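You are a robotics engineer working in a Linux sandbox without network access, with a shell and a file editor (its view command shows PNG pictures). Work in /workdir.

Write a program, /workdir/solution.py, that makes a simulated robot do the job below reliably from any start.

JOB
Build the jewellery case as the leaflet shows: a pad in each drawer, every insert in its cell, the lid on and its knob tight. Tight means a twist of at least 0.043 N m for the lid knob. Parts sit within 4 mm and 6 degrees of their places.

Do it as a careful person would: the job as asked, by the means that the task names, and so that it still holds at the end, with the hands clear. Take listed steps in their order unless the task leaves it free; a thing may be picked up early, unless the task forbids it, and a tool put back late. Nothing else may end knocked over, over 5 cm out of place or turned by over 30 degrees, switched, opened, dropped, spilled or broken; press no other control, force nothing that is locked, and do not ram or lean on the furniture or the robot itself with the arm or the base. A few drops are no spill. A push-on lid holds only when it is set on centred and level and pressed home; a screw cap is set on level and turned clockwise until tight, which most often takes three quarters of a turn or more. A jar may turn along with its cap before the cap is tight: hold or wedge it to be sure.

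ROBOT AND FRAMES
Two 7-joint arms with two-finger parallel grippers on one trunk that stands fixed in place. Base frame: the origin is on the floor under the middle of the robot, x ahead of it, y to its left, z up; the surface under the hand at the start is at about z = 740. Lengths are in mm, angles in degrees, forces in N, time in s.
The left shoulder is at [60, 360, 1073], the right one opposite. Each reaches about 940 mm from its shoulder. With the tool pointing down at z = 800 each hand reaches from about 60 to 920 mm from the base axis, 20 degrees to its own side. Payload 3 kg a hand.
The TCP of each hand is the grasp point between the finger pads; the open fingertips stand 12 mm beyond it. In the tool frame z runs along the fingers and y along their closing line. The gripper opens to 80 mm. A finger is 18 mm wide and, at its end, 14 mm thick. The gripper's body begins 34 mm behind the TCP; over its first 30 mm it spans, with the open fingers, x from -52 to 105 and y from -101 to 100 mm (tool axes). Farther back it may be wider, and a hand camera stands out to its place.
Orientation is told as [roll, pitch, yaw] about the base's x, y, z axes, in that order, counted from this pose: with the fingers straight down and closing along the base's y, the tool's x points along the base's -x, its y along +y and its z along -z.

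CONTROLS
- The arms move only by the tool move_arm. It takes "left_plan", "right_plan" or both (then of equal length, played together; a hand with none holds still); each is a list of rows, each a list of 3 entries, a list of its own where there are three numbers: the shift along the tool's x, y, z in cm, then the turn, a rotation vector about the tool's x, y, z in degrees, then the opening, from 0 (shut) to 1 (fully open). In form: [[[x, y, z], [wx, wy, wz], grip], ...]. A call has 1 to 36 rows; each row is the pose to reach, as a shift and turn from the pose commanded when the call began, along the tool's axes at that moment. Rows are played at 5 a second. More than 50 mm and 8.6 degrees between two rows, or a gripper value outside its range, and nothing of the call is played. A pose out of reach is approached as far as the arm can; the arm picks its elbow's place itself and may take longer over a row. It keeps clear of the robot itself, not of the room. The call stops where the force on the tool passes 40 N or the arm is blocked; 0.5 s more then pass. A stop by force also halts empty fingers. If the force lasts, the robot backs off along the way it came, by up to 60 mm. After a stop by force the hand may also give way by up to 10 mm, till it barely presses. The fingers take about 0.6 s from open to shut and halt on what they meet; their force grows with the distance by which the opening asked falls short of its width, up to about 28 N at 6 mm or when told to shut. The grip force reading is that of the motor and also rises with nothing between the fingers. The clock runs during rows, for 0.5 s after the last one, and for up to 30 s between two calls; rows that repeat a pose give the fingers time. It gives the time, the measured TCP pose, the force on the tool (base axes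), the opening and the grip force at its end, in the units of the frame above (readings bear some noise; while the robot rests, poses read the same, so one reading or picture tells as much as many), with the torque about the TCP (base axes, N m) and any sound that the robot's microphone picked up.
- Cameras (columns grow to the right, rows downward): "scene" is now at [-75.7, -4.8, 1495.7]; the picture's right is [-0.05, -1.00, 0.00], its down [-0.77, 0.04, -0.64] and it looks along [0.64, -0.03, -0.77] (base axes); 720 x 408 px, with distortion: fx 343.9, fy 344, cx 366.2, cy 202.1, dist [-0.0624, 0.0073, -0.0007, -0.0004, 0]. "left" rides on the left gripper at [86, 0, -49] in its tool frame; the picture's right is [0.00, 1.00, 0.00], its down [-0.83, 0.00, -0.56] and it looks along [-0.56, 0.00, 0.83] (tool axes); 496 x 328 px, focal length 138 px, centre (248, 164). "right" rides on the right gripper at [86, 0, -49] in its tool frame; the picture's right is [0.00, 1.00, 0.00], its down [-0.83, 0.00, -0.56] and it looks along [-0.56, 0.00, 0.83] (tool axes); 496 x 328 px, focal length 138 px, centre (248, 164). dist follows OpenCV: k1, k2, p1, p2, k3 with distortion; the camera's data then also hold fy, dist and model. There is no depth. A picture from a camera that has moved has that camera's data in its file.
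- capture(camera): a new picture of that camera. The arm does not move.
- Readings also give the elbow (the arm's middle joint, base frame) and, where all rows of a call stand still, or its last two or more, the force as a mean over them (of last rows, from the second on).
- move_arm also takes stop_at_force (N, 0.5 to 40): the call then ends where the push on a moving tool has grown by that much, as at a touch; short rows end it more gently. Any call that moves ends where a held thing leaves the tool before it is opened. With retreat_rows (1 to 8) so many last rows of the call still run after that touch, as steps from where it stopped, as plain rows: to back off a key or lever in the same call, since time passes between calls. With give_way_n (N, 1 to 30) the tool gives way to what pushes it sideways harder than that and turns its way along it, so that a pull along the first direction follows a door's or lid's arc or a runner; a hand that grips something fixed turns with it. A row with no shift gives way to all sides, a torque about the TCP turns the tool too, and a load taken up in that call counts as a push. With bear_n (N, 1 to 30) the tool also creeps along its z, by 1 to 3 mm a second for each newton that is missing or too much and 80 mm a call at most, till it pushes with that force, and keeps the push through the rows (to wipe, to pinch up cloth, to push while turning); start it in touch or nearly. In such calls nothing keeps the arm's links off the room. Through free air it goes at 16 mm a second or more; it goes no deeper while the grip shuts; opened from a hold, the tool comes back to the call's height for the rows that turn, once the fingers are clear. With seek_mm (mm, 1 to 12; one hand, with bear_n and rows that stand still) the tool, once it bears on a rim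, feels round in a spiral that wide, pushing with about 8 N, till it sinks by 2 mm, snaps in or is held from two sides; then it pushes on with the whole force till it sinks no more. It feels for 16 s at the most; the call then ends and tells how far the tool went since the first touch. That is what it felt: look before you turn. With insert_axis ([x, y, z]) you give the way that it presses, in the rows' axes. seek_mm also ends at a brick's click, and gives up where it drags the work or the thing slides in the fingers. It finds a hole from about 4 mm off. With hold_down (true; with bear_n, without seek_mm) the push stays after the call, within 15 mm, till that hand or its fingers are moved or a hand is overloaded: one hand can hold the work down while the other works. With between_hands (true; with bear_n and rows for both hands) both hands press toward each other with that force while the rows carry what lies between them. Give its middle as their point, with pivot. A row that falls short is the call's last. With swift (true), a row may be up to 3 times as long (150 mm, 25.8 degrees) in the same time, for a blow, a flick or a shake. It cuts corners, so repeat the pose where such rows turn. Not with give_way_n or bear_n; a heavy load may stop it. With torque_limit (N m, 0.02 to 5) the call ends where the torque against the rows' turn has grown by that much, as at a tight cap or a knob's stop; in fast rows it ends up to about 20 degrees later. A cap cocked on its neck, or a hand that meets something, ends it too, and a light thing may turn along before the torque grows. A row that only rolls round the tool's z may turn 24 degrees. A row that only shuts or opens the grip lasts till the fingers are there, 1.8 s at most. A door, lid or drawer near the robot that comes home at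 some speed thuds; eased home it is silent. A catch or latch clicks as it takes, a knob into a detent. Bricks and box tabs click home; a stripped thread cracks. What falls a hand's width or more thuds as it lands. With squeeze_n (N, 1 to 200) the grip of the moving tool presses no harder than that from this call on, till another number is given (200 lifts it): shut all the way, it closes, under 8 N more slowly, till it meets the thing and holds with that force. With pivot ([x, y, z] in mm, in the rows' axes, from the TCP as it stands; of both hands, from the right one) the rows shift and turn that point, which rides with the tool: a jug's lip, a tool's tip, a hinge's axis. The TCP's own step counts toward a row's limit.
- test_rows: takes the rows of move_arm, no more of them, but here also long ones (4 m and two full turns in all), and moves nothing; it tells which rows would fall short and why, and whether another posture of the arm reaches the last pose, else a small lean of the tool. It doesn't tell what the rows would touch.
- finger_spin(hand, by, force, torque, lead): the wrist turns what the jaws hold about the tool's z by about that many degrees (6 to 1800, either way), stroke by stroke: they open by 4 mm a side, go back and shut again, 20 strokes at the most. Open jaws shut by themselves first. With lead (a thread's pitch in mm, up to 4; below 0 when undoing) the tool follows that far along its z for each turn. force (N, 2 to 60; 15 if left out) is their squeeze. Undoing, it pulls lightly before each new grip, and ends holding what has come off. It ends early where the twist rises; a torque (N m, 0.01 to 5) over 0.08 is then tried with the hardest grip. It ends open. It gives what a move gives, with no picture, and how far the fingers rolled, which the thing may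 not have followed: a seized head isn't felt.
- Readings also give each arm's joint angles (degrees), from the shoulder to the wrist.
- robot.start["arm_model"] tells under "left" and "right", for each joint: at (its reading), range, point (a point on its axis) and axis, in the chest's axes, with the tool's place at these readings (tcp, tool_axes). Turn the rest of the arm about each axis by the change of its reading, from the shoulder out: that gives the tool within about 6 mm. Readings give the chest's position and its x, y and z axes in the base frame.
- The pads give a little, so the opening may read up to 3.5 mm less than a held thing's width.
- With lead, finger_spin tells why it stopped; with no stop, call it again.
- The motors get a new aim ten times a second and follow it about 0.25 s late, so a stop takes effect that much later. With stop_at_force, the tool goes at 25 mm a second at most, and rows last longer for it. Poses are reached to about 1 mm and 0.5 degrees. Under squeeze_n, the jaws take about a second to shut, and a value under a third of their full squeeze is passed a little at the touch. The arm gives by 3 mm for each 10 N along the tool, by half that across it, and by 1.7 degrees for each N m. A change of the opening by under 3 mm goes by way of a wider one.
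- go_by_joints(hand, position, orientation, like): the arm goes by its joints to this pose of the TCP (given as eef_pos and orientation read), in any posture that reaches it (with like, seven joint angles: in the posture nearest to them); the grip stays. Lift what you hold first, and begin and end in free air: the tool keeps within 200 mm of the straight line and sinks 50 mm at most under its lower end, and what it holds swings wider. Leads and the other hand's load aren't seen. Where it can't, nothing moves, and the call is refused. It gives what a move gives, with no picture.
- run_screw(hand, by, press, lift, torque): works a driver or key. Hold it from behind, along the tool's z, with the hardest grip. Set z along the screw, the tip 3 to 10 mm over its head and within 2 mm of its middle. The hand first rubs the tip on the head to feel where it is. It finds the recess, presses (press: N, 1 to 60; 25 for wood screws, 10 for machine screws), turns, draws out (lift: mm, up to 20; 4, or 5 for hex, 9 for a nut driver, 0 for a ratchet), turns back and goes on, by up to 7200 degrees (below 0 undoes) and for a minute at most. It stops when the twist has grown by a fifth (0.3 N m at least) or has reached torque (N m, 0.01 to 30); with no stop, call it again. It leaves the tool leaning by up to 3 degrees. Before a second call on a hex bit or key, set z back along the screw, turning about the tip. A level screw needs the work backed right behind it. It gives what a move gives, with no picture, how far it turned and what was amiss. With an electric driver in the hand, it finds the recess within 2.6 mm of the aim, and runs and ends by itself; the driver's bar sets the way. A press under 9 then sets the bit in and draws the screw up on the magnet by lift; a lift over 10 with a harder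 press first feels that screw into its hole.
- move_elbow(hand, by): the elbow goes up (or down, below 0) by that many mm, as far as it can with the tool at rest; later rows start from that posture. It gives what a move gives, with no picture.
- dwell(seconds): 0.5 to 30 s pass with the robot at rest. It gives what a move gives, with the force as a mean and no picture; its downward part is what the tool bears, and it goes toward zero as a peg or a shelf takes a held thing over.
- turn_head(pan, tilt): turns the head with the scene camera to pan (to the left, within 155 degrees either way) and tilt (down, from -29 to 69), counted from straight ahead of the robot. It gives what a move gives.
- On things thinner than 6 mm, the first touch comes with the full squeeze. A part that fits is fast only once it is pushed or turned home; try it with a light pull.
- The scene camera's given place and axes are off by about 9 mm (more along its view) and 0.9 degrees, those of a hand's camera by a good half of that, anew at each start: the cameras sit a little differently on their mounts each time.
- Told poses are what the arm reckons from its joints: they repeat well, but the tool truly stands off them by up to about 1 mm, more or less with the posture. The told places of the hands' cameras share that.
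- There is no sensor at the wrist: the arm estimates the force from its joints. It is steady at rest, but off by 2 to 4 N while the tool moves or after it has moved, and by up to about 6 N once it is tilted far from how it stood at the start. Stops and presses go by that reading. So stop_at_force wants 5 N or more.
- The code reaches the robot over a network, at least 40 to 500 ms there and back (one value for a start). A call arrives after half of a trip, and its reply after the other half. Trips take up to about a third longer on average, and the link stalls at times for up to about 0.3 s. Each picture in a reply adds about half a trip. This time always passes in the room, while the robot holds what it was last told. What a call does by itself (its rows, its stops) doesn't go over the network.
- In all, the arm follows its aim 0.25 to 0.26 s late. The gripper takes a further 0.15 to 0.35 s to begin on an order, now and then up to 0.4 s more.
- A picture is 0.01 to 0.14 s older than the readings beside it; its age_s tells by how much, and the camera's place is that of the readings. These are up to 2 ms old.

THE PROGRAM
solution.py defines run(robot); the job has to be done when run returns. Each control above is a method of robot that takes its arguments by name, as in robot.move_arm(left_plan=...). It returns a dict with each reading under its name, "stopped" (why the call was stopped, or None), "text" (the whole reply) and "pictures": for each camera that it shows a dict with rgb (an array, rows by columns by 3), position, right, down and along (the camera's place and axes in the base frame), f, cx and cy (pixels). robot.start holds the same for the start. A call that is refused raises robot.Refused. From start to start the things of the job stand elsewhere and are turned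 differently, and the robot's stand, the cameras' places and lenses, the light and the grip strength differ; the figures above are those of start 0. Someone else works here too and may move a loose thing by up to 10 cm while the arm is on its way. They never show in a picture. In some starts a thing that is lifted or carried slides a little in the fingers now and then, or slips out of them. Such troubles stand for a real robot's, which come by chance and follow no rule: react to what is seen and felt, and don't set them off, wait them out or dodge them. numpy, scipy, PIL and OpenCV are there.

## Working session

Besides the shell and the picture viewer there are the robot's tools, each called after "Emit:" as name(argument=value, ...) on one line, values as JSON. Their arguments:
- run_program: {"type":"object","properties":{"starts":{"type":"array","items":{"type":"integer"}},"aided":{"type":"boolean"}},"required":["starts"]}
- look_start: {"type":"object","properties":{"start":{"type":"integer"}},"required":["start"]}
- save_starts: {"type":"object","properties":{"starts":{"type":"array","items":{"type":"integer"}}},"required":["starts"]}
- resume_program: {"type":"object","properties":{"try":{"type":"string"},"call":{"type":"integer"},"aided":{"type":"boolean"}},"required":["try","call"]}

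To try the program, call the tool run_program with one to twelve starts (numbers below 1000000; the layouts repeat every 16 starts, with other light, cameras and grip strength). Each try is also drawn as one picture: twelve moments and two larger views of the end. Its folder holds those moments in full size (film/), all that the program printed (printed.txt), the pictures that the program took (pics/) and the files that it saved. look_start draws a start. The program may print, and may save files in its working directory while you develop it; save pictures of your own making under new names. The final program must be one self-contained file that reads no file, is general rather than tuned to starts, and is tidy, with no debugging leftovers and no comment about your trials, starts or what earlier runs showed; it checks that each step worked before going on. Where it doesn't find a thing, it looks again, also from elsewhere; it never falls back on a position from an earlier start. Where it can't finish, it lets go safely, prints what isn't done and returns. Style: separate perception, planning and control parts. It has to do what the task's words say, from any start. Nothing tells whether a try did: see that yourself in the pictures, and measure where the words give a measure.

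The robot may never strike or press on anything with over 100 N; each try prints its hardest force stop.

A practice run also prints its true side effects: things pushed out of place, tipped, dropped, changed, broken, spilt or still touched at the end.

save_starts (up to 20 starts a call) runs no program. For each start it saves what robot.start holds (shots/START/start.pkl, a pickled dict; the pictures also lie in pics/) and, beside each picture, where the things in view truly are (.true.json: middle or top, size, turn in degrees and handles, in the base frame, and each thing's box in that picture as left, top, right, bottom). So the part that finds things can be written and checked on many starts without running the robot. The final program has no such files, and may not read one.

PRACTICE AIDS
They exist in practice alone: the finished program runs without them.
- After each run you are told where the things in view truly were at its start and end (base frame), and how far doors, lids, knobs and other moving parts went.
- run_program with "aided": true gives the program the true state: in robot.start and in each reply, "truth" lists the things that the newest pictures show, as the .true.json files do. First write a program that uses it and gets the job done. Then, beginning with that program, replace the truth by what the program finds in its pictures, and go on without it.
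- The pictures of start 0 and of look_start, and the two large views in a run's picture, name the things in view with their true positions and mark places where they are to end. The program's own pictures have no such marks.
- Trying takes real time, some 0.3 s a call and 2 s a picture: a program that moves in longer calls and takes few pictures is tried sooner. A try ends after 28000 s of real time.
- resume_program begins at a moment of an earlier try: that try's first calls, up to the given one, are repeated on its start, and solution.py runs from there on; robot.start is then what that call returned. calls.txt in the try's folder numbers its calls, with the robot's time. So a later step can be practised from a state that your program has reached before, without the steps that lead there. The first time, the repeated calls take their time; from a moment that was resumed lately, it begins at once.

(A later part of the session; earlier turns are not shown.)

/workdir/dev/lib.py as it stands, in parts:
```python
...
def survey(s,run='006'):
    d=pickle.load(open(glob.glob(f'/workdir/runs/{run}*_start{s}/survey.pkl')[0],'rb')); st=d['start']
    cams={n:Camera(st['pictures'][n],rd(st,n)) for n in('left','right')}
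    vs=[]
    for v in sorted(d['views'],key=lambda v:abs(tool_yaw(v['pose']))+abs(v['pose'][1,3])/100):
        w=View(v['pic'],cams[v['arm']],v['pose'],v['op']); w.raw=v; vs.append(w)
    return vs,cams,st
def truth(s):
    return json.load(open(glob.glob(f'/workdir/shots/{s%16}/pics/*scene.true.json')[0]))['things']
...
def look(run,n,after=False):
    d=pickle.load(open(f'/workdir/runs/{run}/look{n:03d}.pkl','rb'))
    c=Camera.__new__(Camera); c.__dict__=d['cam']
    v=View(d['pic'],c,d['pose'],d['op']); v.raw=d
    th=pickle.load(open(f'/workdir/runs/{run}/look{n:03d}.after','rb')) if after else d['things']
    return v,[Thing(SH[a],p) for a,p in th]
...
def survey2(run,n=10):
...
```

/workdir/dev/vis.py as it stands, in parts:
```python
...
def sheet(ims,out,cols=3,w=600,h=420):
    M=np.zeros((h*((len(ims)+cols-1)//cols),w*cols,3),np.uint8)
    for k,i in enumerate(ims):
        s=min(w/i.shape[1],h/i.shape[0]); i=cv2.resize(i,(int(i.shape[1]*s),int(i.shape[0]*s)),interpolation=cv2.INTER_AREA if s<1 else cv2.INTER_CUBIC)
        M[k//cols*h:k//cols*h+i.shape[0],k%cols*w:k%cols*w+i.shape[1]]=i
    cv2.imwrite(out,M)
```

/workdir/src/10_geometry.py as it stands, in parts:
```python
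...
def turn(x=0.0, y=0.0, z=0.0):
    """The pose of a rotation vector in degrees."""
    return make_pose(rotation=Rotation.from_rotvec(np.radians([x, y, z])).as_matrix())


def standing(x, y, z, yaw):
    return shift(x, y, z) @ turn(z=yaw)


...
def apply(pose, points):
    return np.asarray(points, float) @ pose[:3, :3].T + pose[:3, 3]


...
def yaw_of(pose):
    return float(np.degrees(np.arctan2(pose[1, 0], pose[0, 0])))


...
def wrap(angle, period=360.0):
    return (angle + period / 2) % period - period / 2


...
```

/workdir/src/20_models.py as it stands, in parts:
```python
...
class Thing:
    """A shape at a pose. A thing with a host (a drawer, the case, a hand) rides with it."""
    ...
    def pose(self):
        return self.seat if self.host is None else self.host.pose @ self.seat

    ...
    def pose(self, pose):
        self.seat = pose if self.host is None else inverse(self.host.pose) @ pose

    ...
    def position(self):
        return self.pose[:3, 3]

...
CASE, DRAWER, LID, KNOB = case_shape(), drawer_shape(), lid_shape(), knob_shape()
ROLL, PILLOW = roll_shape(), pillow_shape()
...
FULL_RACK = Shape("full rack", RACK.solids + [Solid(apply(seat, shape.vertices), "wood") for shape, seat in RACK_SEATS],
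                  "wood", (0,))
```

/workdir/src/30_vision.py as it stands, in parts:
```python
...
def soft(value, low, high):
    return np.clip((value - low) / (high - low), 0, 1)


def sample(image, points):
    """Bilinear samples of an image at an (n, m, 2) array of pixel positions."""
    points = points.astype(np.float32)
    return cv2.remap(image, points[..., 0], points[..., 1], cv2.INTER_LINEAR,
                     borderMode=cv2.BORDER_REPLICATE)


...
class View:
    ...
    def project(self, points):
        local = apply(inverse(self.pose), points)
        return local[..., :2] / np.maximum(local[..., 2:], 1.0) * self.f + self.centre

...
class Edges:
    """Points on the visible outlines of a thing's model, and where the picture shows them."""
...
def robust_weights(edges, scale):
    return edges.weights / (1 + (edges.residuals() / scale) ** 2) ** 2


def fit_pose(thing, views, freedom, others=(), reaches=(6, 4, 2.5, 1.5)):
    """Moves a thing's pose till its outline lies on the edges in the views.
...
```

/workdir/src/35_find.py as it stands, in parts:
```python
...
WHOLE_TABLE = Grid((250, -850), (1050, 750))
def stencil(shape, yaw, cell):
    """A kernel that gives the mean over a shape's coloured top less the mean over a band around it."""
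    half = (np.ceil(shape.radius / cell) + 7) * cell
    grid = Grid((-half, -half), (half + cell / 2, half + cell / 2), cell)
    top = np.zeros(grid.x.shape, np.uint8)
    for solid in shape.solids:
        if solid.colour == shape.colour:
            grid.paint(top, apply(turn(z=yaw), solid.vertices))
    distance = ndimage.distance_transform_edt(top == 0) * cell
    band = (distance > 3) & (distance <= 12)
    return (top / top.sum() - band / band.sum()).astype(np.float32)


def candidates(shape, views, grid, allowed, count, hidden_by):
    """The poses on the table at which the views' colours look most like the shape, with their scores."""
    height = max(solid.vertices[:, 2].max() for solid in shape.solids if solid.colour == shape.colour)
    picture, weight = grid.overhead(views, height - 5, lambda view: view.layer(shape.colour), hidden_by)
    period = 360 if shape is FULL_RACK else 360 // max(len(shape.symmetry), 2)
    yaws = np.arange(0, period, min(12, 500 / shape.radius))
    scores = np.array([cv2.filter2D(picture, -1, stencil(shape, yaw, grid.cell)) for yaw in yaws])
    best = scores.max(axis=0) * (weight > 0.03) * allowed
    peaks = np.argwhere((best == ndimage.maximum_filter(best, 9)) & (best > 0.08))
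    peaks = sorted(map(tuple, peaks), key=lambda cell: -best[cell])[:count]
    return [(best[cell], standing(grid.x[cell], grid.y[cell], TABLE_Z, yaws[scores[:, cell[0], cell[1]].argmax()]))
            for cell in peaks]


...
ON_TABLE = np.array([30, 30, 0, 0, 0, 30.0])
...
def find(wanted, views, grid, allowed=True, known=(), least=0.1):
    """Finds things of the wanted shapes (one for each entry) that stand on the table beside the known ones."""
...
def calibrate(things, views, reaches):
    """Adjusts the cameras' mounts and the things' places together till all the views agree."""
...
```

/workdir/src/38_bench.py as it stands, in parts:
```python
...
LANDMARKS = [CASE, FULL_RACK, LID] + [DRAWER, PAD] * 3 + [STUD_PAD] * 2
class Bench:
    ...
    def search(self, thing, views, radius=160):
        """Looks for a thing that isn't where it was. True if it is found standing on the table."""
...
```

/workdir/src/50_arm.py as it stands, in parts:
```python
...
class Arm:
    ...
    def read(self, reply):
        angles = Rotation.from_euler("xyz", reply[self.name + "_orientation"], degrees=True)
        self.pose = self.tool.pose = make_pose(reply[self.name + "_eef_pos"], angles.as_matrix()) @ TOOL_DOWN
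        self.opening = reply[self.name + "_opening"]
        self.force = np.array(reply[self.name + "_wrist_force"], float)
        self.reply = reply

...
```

View /workdir/tmp/o.png

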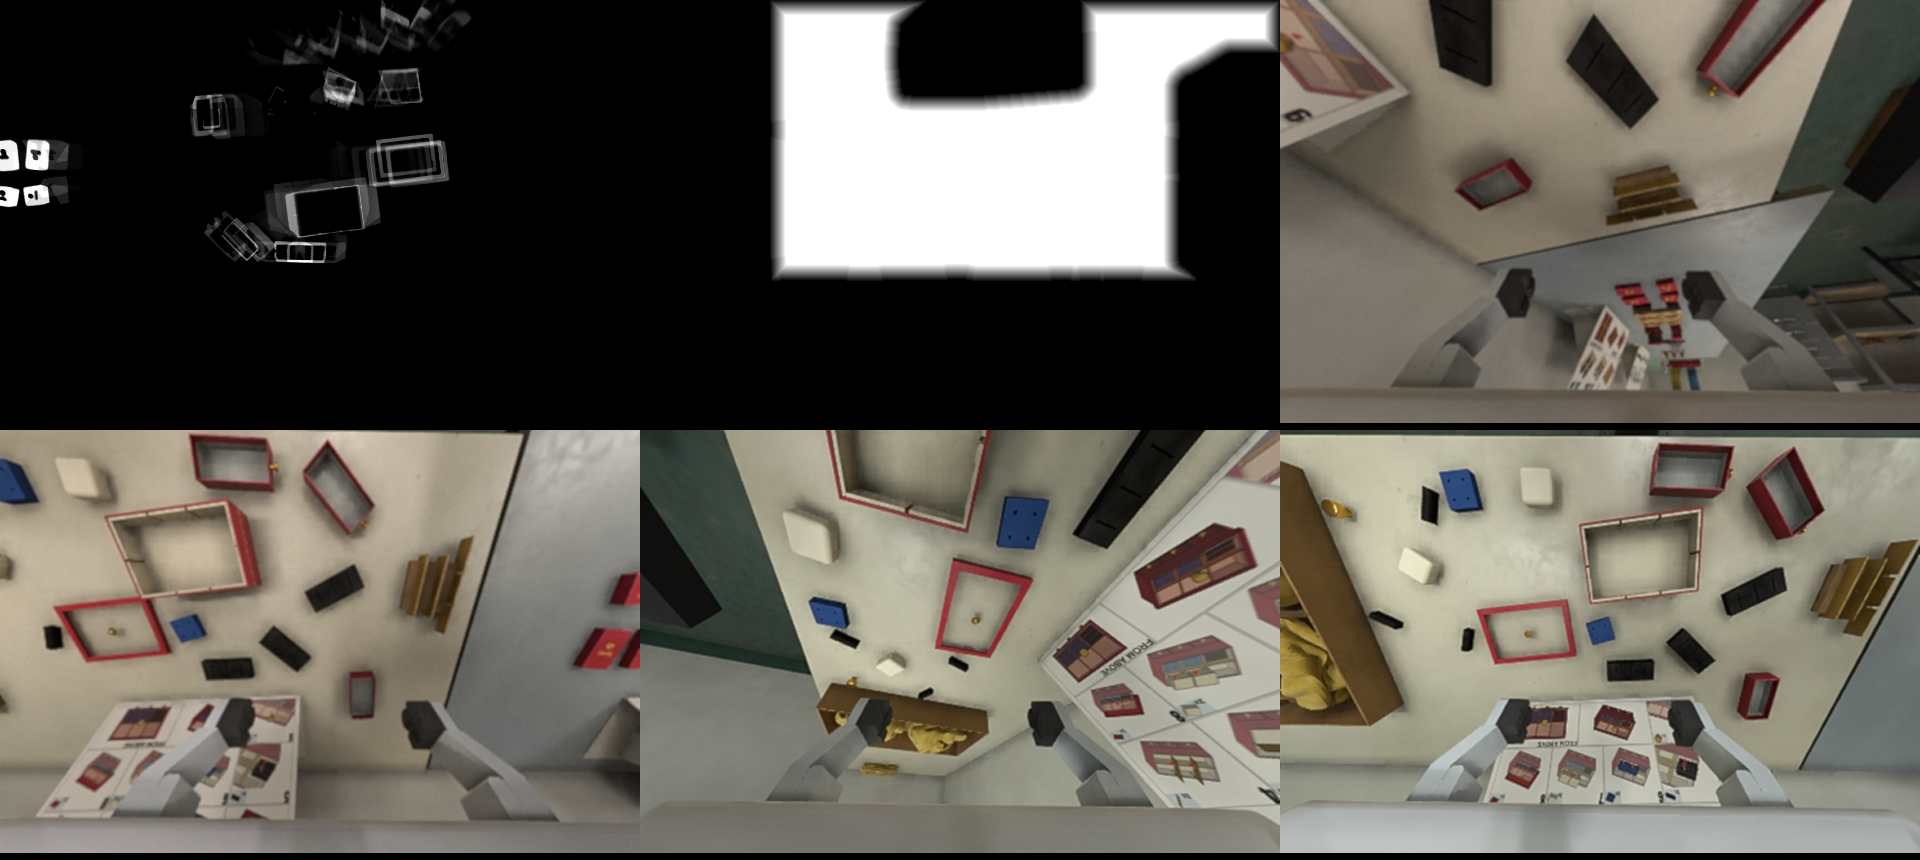

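```bash
cd /workdir && python - <<'E'
s=open('src/35_find.py').read()
s=s.replace('''    band = (distance > 3) & (distance <= 12)
''','''    band = (distance > 3) & (distance <= 12)
    if shape is CASE:
        band &= ndimage.binary_fill_holes(top)
''').replace('''less the mean over a band around it."""''','''less the mean over a band beside it."""''')
open('src/35_find.py','w').write(s)
E
cat > tmp/a2.py <<'E'
exec(open('/workdir/dev/lib.py').read())
for s in range(16):
    vs=survey2(f'010_start{s}')[0] if s>7 else survey(s)[0]
    tr=[t for t in truth(s) if 'case' in t['name']][0]['centre']
    c=candidates(CASE,vs,WHOLE_TABLE,True,7,[])
    print(s,[(round(sc,2),int(np.linalg.norm(p[:2,3]-tr[:2]))) for sc,p in c])
E
python tmp/a2.py
cat > tmp/a3.py <<'E'
exec(open('/workdir/dev/lib.py').read())
import re
data=[]
for s in range(9,16):
    for l in open(f'runs/010_start{s}/log.txt'):
        m=re.match(r'\[\d+ \d+\] pillow \[(.*)\] (\d+) (\S+) v(\d+)',l)
        if m:
            v,th=look(f'010_start{s}',int(m[4])); pos=np.array(m[1].split(),float)
            p=min([t for t in th if t.shape is PILLOW],key=lambda t:np.linalg.norm(t.position-pos))
            tr=min([t for t in truth(s) if 'pillow' in t['name']],key=lambda t:np.linalg.norm(np.array(t['centre'])[:2]-pos[:2]))
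            out=[]
            for q in (0,90):
                t=Thing(PILLOW,standing(*p.position[:2],740,tr['yaw']+q))
                sup=fit_pose(t,[v],ON_TABLE,[],(6,3,2,1.5))
                e=Edges(v,t).search(2); out+=[sup,robust_weights(e,1.5).sum()/len(e.points)]
                if q==0: err=t.position[:2]-tr['centre'][:2]; ey=wrap(yaw_of(t.pose)-tr['yaw'])
            print(s,m[4],m[2],m[3],np.array(out),err,round(ey,1), 'survey', round(wrap(yaw_of(p.pose)-tr['yaw'],180)))
E
python tmp/a3.py
```

```text
0 [(np.float32(0.35), 846), (np.float32(0.28), 842), (np.float32(0.23), 798), (np.float32(0.23), 774), (np.float32(0.23), 233), (np.float32(0.22), 6), (np.float32(0.21), 776)]
1 [(np.float32(0.35), 3), (np.float32(0.24), 284), (np.float32(0.2), 43), (np.float32(0.2), 40), (np.float32(0.19), 287), (np.float32(0.18), 310), (np.float32(0.18), 193)]
2 [(np.float32(0.39), 5), (np.float32(0.26), 244), (np.float32(0.25), 714), (np.float32(0.24), 687), (np.float32(0.22), 44), (np.float32(0.22), 674), (np.float32(0.21), 725)]
3 [(np.float32(0.33), 3), (np.float32(0.19), 238), (np.float32(0.19), 273), (np.float32(0.18), 21), (np.float32(0.18), 43), (np.float32(0.17), 44), (np.float32(0.17), 682)]
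4 [(np.float32(0.26), 914), (np.float32(0.26), 258), (np.float32(0.25), 941), (np.float32(0.23), 293), (np.float32(0.23), 917), (np.float32(0.22), 908), (np.float32(0.22), 932)]
5 [(np.float32(0.4), 1), (np.float32(0.31), 39), (np.float32(0.23), 39), (np.float32(0.21), 27), (np.float32(0.19), 55), (np.float32(0.18), 48), (np.float32(0.16), 59)]
6 [(np.float32(0.26), 6), (np.float32(0.23), 10), (np.float32(0.22), 41), (np.float32(0.19), 267), (np.float32(0.18), 280), (np.float32(0.18), 231), (np.float32(0.18), 812)]
7 [(np.float32(0.33), 1), (np.float32(0.24), 766), (np.float32(0.22), 39), (np.float32(0.2), 21), (np.float32(0.2), 734), (np.float32(0.2), 771), (np.float32(0.2), 46)]
8 [(np.float32(0.33), 807), (np.float32(0.29), 819), (np.float32(0.27), 796), (np.float32(0.24), 813), (np.float32(0.23), 232), (np.float32(0.22), 825), (np.float32(0.22), 760)]
9 [(np.float32(0.4), 1), (np.float32(0.27), 38), (np.float32(0.26), 33), (np.float32(0.25), 774), (np.float32(0.22), 778), (np.float32(0.21), 746), (np.float32(0.2), 25)]
10 [(np.float32(0.33), 7), (np.float32(0.24), 43), (np.float32(0.24), 183), (np.float32(0.21), 183), (np.float32(0.19), 195), (np.float32(0.18), 189), (np.float32(0.18), 219)]
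11 [(np.float32(0.28), 828), (np.float32(0.26), 209), (np.float32(0.26), 851), (np.float32(0.26), 857), (np.float32(0.23), 823), (np.float32(0.23), 1), (np.float32(0.23), 827)]
12 [(np.float32(0.4), 3), (np.float32(0.25), 37), (np.float32(0.25), 37), (np.float32(0.18), 32), (np.float32(0.18), 34), (np.float32(0.17), 302), (np.float32(0.17), 50)]
13 [(np.float32(0.28), 6), (np.float32(0.18), 258), (np.float32(0.16), 44), (np.float32(0.15), 635), (np.float32(0.14), 660), (np.float32(0.14), 44), (np.float32(0.14), 662)]
14 [(np.float32(0.35), 854), (np.float32(0.31), 887), (np.float32(0.25), 894), (np.float32(0.24), 856), (np.float32(0.22), 859), (np.float32(0.21), 274), (np.float32(0.2), 887)]
15 [(np.float32(0.28), 11), (np.float32(0.24), 213), (np.float32(0.24), 728), (np.float32(0.23), 200), (np.float32(0.23), 809), (np.float32(0.22), 12), (np.float32(0.22), 169)]
9 10 0 812.00 [0.55 0.56 0.71 0.65] [-0.82 -0.11] 0.0 survey 0
9 11 180 812.00 [0.69 0.71 0.56 0.48] [0.35 0.39] 0.0 survey 0
9 12 270 812.00 [0.6  0.59 0.56 0.53] [-0.55  0.76] -0.1 survey 0
9 13 0 812.00 [0.63 0.47 0.7  0.56] [-0.38  0.02] 1.8 survey 1
9 14 180 812.00 [0.91 0.75 0.55 0.41] [0.49 0.96] 0.8 survey 1
9 15 270 812.00 [0.69 0.58 0.56 0.44] [-0.18  1.46] 0.1 survey 1
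10 10 0 832.60 [0.65 0.7  0.74 0.59] [1.19 0.08] 0.3 survey 0
10 11 90 812.00 [0.65 0.54 0.4  0.35] [0.27 0.07] 1.4 survey 0
10 12 270 812.00 [0.97 0.91 0.34 0.42] [ 0.77 -0.74] 0.1 survey 0
10 13 90 812.00 [1.   0.94 0.71 0.67] [ 0.47 -1.22] -0.4 survey 89
10 14 180 812.00 [0.88 0.71 0.54 0.44] [ 0.46 -0.81] 0.1 survey 89
10 15 270 812.00 [0.17 0.14 0.19 0.15] [ 0.71 -1.94] -2.9 survey 89
11 10 0 812.00 [0.87 0.59 0.43 0.38] [-1.65  0.11] -0.2 survey 0
11 11 90 812.00 [0.76 0.38 0.58 0.3 ] [-0.42 -0.88] -0.5 survey 0
11 12 180 840.00 [0.61 0.62 0.53 0.48] [-1.72 -0.31] 1.4 survey 0
11 13 270 840.00 [0.75 0.71 0.78 0.68] [-1.07 -0.83] 0.1 survey 0
11 14 0 812.00 [0.6  0.58 0.54 0.34] [ 0.64 -0.6 ] 0.4 survey 0
11 15 90 812.00 [0.69 0.52 0.72 0.34] [-0.   -0.12] 0.7 survey 0
11 16 270 812.00 [0.96 0.78 0.47 0.39] [ 0.25 -0.4 ] 0.0 survey 0
12 10 0 812.00 [0.87 0.79 0.67 0.55] [ 0.77 -1.16] -0.6 survey 0
12 11 90 812.00 [0.84 0.59 0.55 0.4 ] [ 0.93 -0.4 ] -0.5 survey 0
12 12 180 812.00 [1.   0.98 0.72 0.63] [ 0.85 -0.14] -0.5 survey 0
12 13 270 812.00 [0.71 0.71 0.52 0.41] [-0.02 -0.6 ] -0.8 survey 0
12 14 0 812.00 [0.72 0.63 0.61 0.43] [ 1.13 -0.46] -1.0 survey 0
12 15 90 812.00 [0.86 0.74 0.51 0.37] [ 0.32 -0.17] 0.8 survey 0
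12 16 180 812.00 [0.81 0.78 0.61 0.61] [ 0.23 -0.63] -0.2 survey 0
12 17 270 812.00 [0.85 0.74 0.5  0.4 ] [ 0.99 -0.61] -0.5 survey 0
13 10 0 812.00 [0.77 0.51 0.53 0.45] [-0.91 -1.01] 1.0 survey 0
13 11 180 812.00 [0.68 0.67 0.62 0.6 ] [-0.81  0.17] -0.2 survey 0
13 12 270 812.00 [0.55 0.51 0.6  0.43] [-0.53  0.48] -0.8 survey 0
13 13 0 812.00 [0.83 0.71 0.63 0.52] [-0.89 -0.02] 0.2 survey 90
13 14 90 812.00 [0.67 0.49 0.69 0.51] [-0.42 -0.77] -0.3 survey 90
13 15 270 840.00 [0.8  0.81 0.74 0.65] [-0.03  0.46] -0.4 survey 90
14 11 0 812.00 [0.62 0.55 0.51 0.43] [-1.7   0.58] -0.7 survey 0
14 12 90 812.00 [0.69 0.62 0.48 0.45] [-0.7  -0.17] 1.1 survey 0
14 13 180 812.00 [0.94 0.87 0.66 0.57] [-0.31  0.31] -0.6 survey 0
14 14 270 812.00 [0.78 0.63 0.52 0.47] [-0.09  1.12] 0.2 survey 0
14 15 0 812.00 [0.73 0.69 0.52 0.49] [-0.06  1.24] 0.7 survey 89
14 16 90 812.00 [0.59 0.54 0.55 0.47] [-1.3   0.64] 3.2 survey 89
14 17 270 812.00 [0.93 0.84 0.6  0.55] [-0.46  0.55] -0.1 survey 89
15 10 0 812.00 [0.87 0.73 0.69 0.54] [ 1.03 -0.15] 1.3 survey -88
15 11 90 812.00 [0.53 0.55 0.4  0.37] [-0.34  0.88] -0.1 survey -88
15 12 180 812.00 [0.97 0.93 0.56 0.51] [0.22 0.15] -0.0 survey -88
15 13 270 812.00 [0. 0. 0. 0.] [ 0.86 -4.14] -0.9 survey -88
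15 14 0 812.00 [0.64 0.43 0.56 0.37] [-0.46  1.39] 0.4 survey 0
15 15 180 812.00 [0.74 0.69 0.56 0.52] [-0.05  0.57] 0.0 survey 0
15 16 270 812.00 [0.63 0.52 0.72 0.56] [ 0.49 -0.64] 0.6 survey 0
```

```bash
cd /workdir && python - <<'E'
s=open('src/35_find.py').read()
s=s.replace('''    if shape is CASE:
        band &= ndimage.binary_fill_holes(top)
''','''    if shape is CASE:
        inside = ndimage.binary_fill_holes(top)
        top, band = (distance <= 6) & ((top > 0) | ~inside), band & inside
''')
open('src/35_find.py','w').write(s)
E
sed -i 's/(round(sc,2),/(round(float(sc),2),/; s/WHOLE_TABLE,True,7/WHOLE_TABLE,WHOLE_TABLE.y<520,5/' tmp/a2.py; python tmp/a2.py
cat > tmp/a3.py <<'E'
exec(open('/workdir/dev/lib.py').read())
import re
import matplotlib; matplotlib.use('Agg')
import matplotlib.pyplot as plt
E
python tmp/a3.py 2>&1 | tail -1
cat > tmp/a3.py <<'E'
exec(open('/workdir/dev/lib.py').read())
import re
ims=[]
for s in range(9,16):
    for l in open(f'runs/010_start{s}/log.txt'):
        m=re.match(r'\[\d+ \d+\] pillow \[(.*)\] (\d+) (\S+) v(\d+)',l)
        if m and (s,int(m[4])) in ((9,10),(9,13),(11,11),(11,15),(13,12),(13,14),(14,16),(15,16)):
            v,th=look(f'010_start{s}',int(m[4])); pos=np.array(m[1].split(),float)
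            p=min([t for t in th if t.shape is PILLOW],key=lambda t:np.linalg.norm(t.position-pos))
            tr=min([t for t in truth(s) if 'pillow' in t['name']],key=lambda t:np.linalg.norm(np.array(t['centre'])[:2]-pos[:2]))
            t=Thing(PILLOW,standing(*p.position[:2],740,tr['yaw']))
            sup=fit_pose(t,[v],ON_TABLE,[],(6,3,2,1.5))
            c=v.project(t.position+(0,0,13)).astype(int); c[1]=max(c[1],60)
            a=v.image[c[1]-60:c[1]+60,c[0]-60:c[0]+60].mean(2)
            im=cv2.cvtColor(cv2.resize((soft(a,*np.percentile(a,(1,99.5)))*255).astype(np.uint8),None,fx=4,fy=4,interpolation=cv2.INTER_CUBIC),cv2.COLOR_GRAY2BGR)
            e=Edges(v,t).search(2)
            for q in v.project(apply(t.pose,e.points)): cv2.circle(im,tuple(np.rint((q-c+60+.5)*4-.5).astype(int).tolist()),1,(0,0,255),-1)
            ims.append(im)
sheet(ims,'tmp/o.png',4,480,480)
E
python tmp/a3.py
```

```text
0 [(0.22, 230), (0.22, 248), (0.18, 4), (0.16, 294), (0.16, 199)]
1 [(0.37, 4), (0.23, 287), (0.21, 43), (0.21, 43), (0.21, 24)]
2 [(0.4, 5), (0.23, 20), (0.21, 244), (0.21, 42), (0.2, 156)]
3 [(0.34, 3), (0.19, 44), (0.18, 57), (0.18, 43), (0.18, 272)]
4 [(0.24, 255), (0.23, 292), (0.21, 6), (0.19, 266), (0.17, 394)]
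5 [(0.42, 1), (0.29, 38), (0.23, 21), (0.2, 39), (0.2, 44)]
6 [(0.24, 6), (0.2, 39), (0.18, 266), (0.17, 233), (0.17, 308)]
7 [(0.37, 4), (0.24, 21), (0.22, 28), (0.2, 390), (0.2, 40)]
8 [(0.21, 223), (0.2, 2), (0.18, 233), (0.18, 206), (0.17, 301)]
9 [(0.4, 1), (0.28, 37), (0.27, 35), (0.18, 63), (0.16, 87)]
10 [(0.36, 5), (0.25, 44), (0.18, 183), (0.17, 40), (0.15, 183)]
11 [(0.27, 2), (0.23, 48), (0.19, 209), (0.18, 152), (0.17, 29)]
12 [(0.42, 6), (0.27, 39), (0.26, 37), (0.19, 47), (0.19, 32)]
13 [(0.31, 8), (0.19, 258), (0.16, 46), (0.16, 259), (0.15, 44)]
14 [(0.2, 39), (0.18, 41), (0.18, 276), (0.16, 16), (0.16, 257)]
15 [(0.27, 9), (0.19, 213), (0.17, 173), (0.16, 206), (0.15, 27)]
ModuleNotFoundError: No module named 'matplotlib'
```

View /workdir/tmp/o.png

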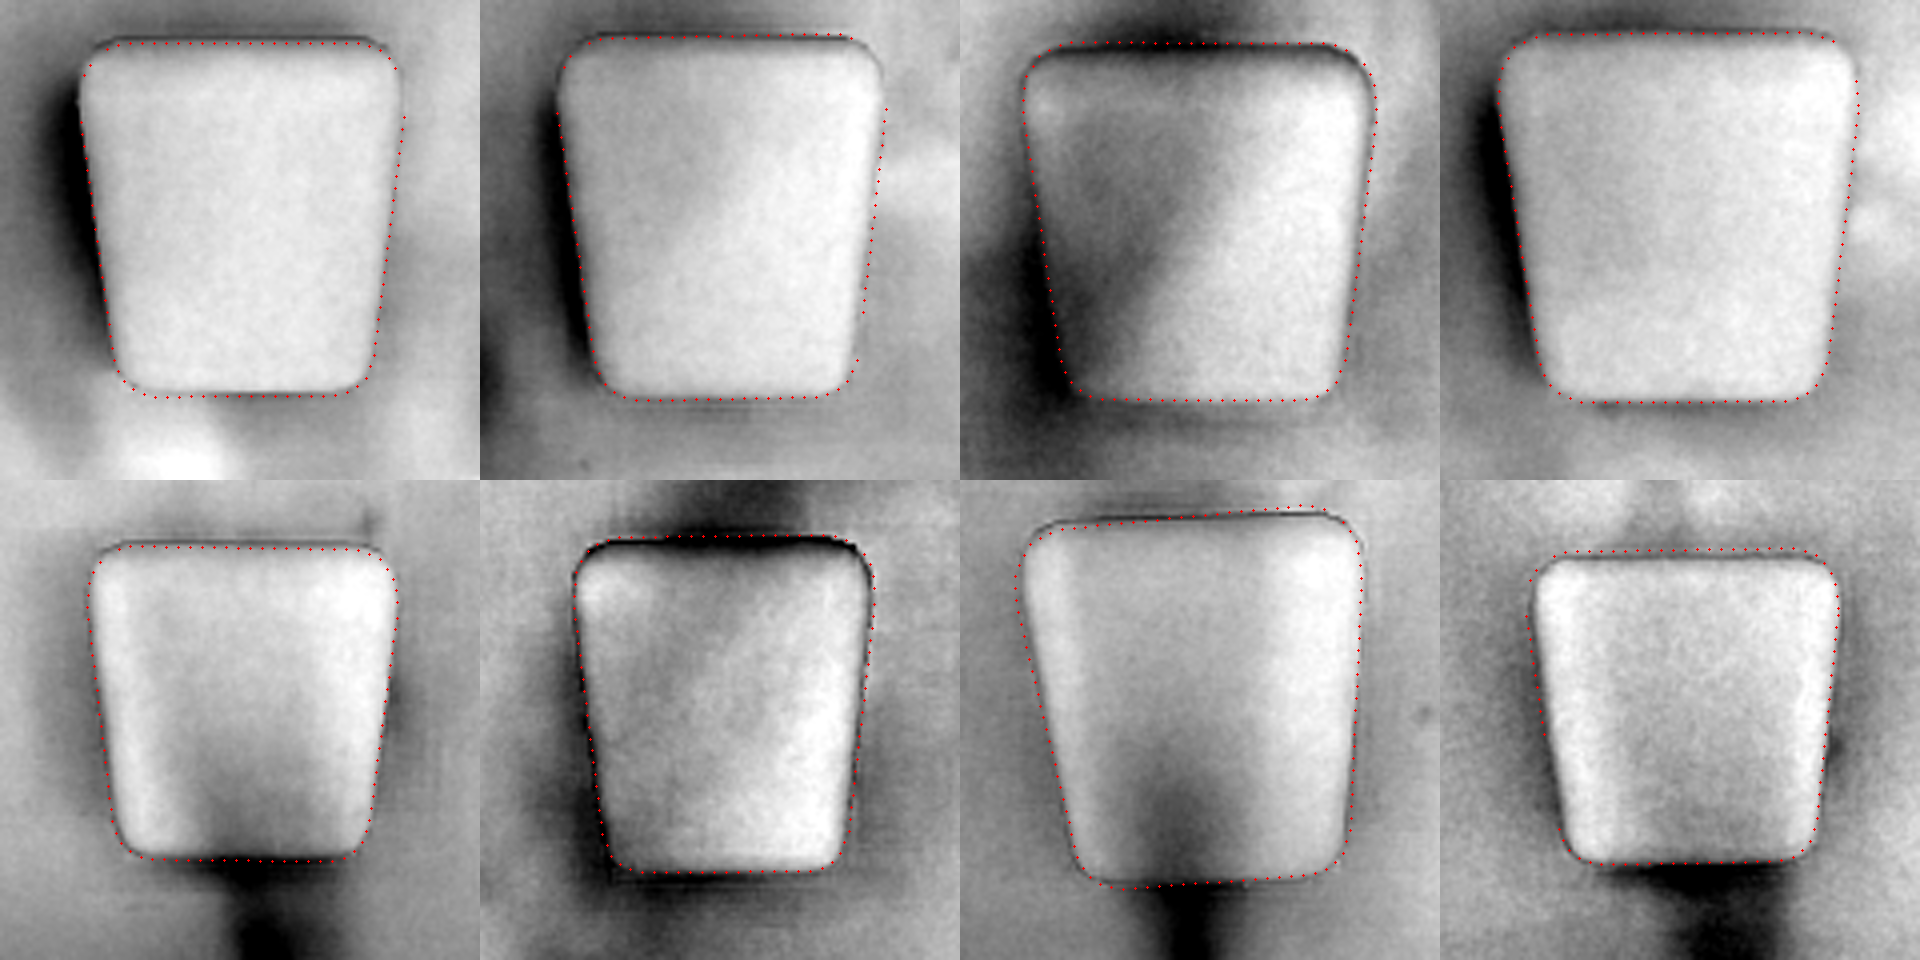

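```bash
cd /workdir && cat > tmp/a3.py <<'E'
exec(open('/workdir/dev/lib.py').read())
import re
def sides(t,v,z=21):
    across,along=np.arange(17,31,0.25),np.arange(-13,13.1,1.0)
    out=[]
    for q in (0,90,180,270):
        pts=np.dstack(np.broadcast_arrays(across[:,None],along[None],z))
        pr=np.log(sample(v.image.mean(2),v.project(apply(t.pose@turn(z=q),pts)))+.05)
        d=-np.median(ndimage.gaussian_filter1d(pr,2.5,axis=0,order=1),axis=1)
        out.append(across[d.argmax()])
    return np.array(out)
L=[]
for s in range(9,16):
    for l in open(f'runs/010_start{s}/log.txt'):
        m=re.match(r'\[\d+ \d+\] pillow \[(.*)\] (\d+) (\S+) v(\d+)',l)
        if m and (s,int(m[4])) not in((10,15),(15,13)): L.append((f'010_start{s}',int(m[4]),np.array(m[1].split(),float)))
L+=[(r,n,None) for r,n in [('008_start6',58),('008_start6',59),('008_start6',60),('008_start5',11)]+[('009_start2',k) for k in (10,11,12,13)]]
D=[];E=[]
for run,n,pos in L:
    v,th=look(run,n); pos=v.pose[:3,3] if pos is None else pos; s=int(run.split('start')[1])
    p=min([t for t in th if t.shape is PILLOW],key=lambda t:np.linalg.norm(t.position-pos))
    tr=min([t for t in truth(s) if 'pillow' in t['name']],key=lambda t:np.linalg.norm(np.array(t['centre'])[:2]-pos[:2]))
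    t=Thing(PILLOW,p.pose@turn(z=90*round(wrap(tr['yaw']-yaw_of(p.pose))/90)))
    fit_pose(t,[v],ON_TABLE,[],(6,3,2,1.5))
    r=sides(t,v); D.append(r[0]+r[2]-r[1]-r[3]); c=apply(t.pose,[(r[0]-r[2])/2,(r[1]-r[3])/2,0])
    E.append(np.r_[t.position[:2]-tr['centre'][:2],c[:2]-tr['centre'][:2],r[0]+r[2],r[1]+r[3],wrap(yaw_of(t.pose)-tr['yaw'])])
print(np.array(D)); print(np.mean(E,0),np.std(E,0))
E
python tmp/a3.py
cat > tmp/a2.py <<'E'
exec(open('/workdir/dev/lib.py').read())
for s in (0,4,8,14,6,15):
    vs=survey2(f'010_start{s}')[0] if s>7 else survey(s)[0]
    lm=find(LANDMARKS,vs,WHOLE_TABLE,least=0.04); calibrate([t for t in lm if t.shape not in (CASE,FULL_RACK)],vs,(6,4,2.5))
    tr=[t for t in truth(s) if 'case' in t['name']][0]['centre']
    c=candidates(CASE,vs,WHOLE_TABLE,WHOLE_TABLE.y<520,5,[])
    print(s,[(round(float(sc),2),int(np.linalg.norm(p[:2,3]-tr[:2]))) for sc,p in c])
E
sed -i 's/picture, weight = grid.overhead(views, height - 5, /picture, weight = grid.overhead(views, height - 5 * (shape is not CASE), /' src/35_find.py; python tmp/a2.py
```

```text
[2.   2.5  2.25 2.25 3.5  2.25 2.   3.25 1.25 2.5  3.25 1.5  1.75 3.   1.   2.75 2.25 1.5  2.5  2.25 2.   2.5  2.75 2.75 3.   1.75 2.25 3.   2.   3.25 2.75 3.25 3.   1.75 2.75 3.25 2.75 3.   2.75
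 1.25 2.5  2.75 2.   2.75 2.   2.75 2.5  4.5  0.75 4.   1.5  1.25 3.  ]
[-0.19  0.07 -0.22  0.17 46.93 44.49  0.15] [0.84 0.76 0.71 0.58 0.8  0.64 0.82]
0 [(0.24, 233), (0.22, 1), (0.21, 254), (0.17, 296), (0.17, 202)]
4 [(0.38, 2), (0.23, 25), (0.22, 290), (0.22, 268), (0.21, 29)]
8 [(0.25, 2), (0.19, 24), (0.19, 45), (0.19, 223), (0.18, 233)]
14 [(0.38, 3), (0.29, 226), (0.25, 37), (0.23, 231), (0.23, 35)]
6 [(0.42, 1), (0.24, 40), (0.23, 38), (0.2, 19), (0.16, 27)]
15 [(0.42, 2), (0.28, 30), (0.25, 39), (0.21, 44), (0.18, 42)]
```

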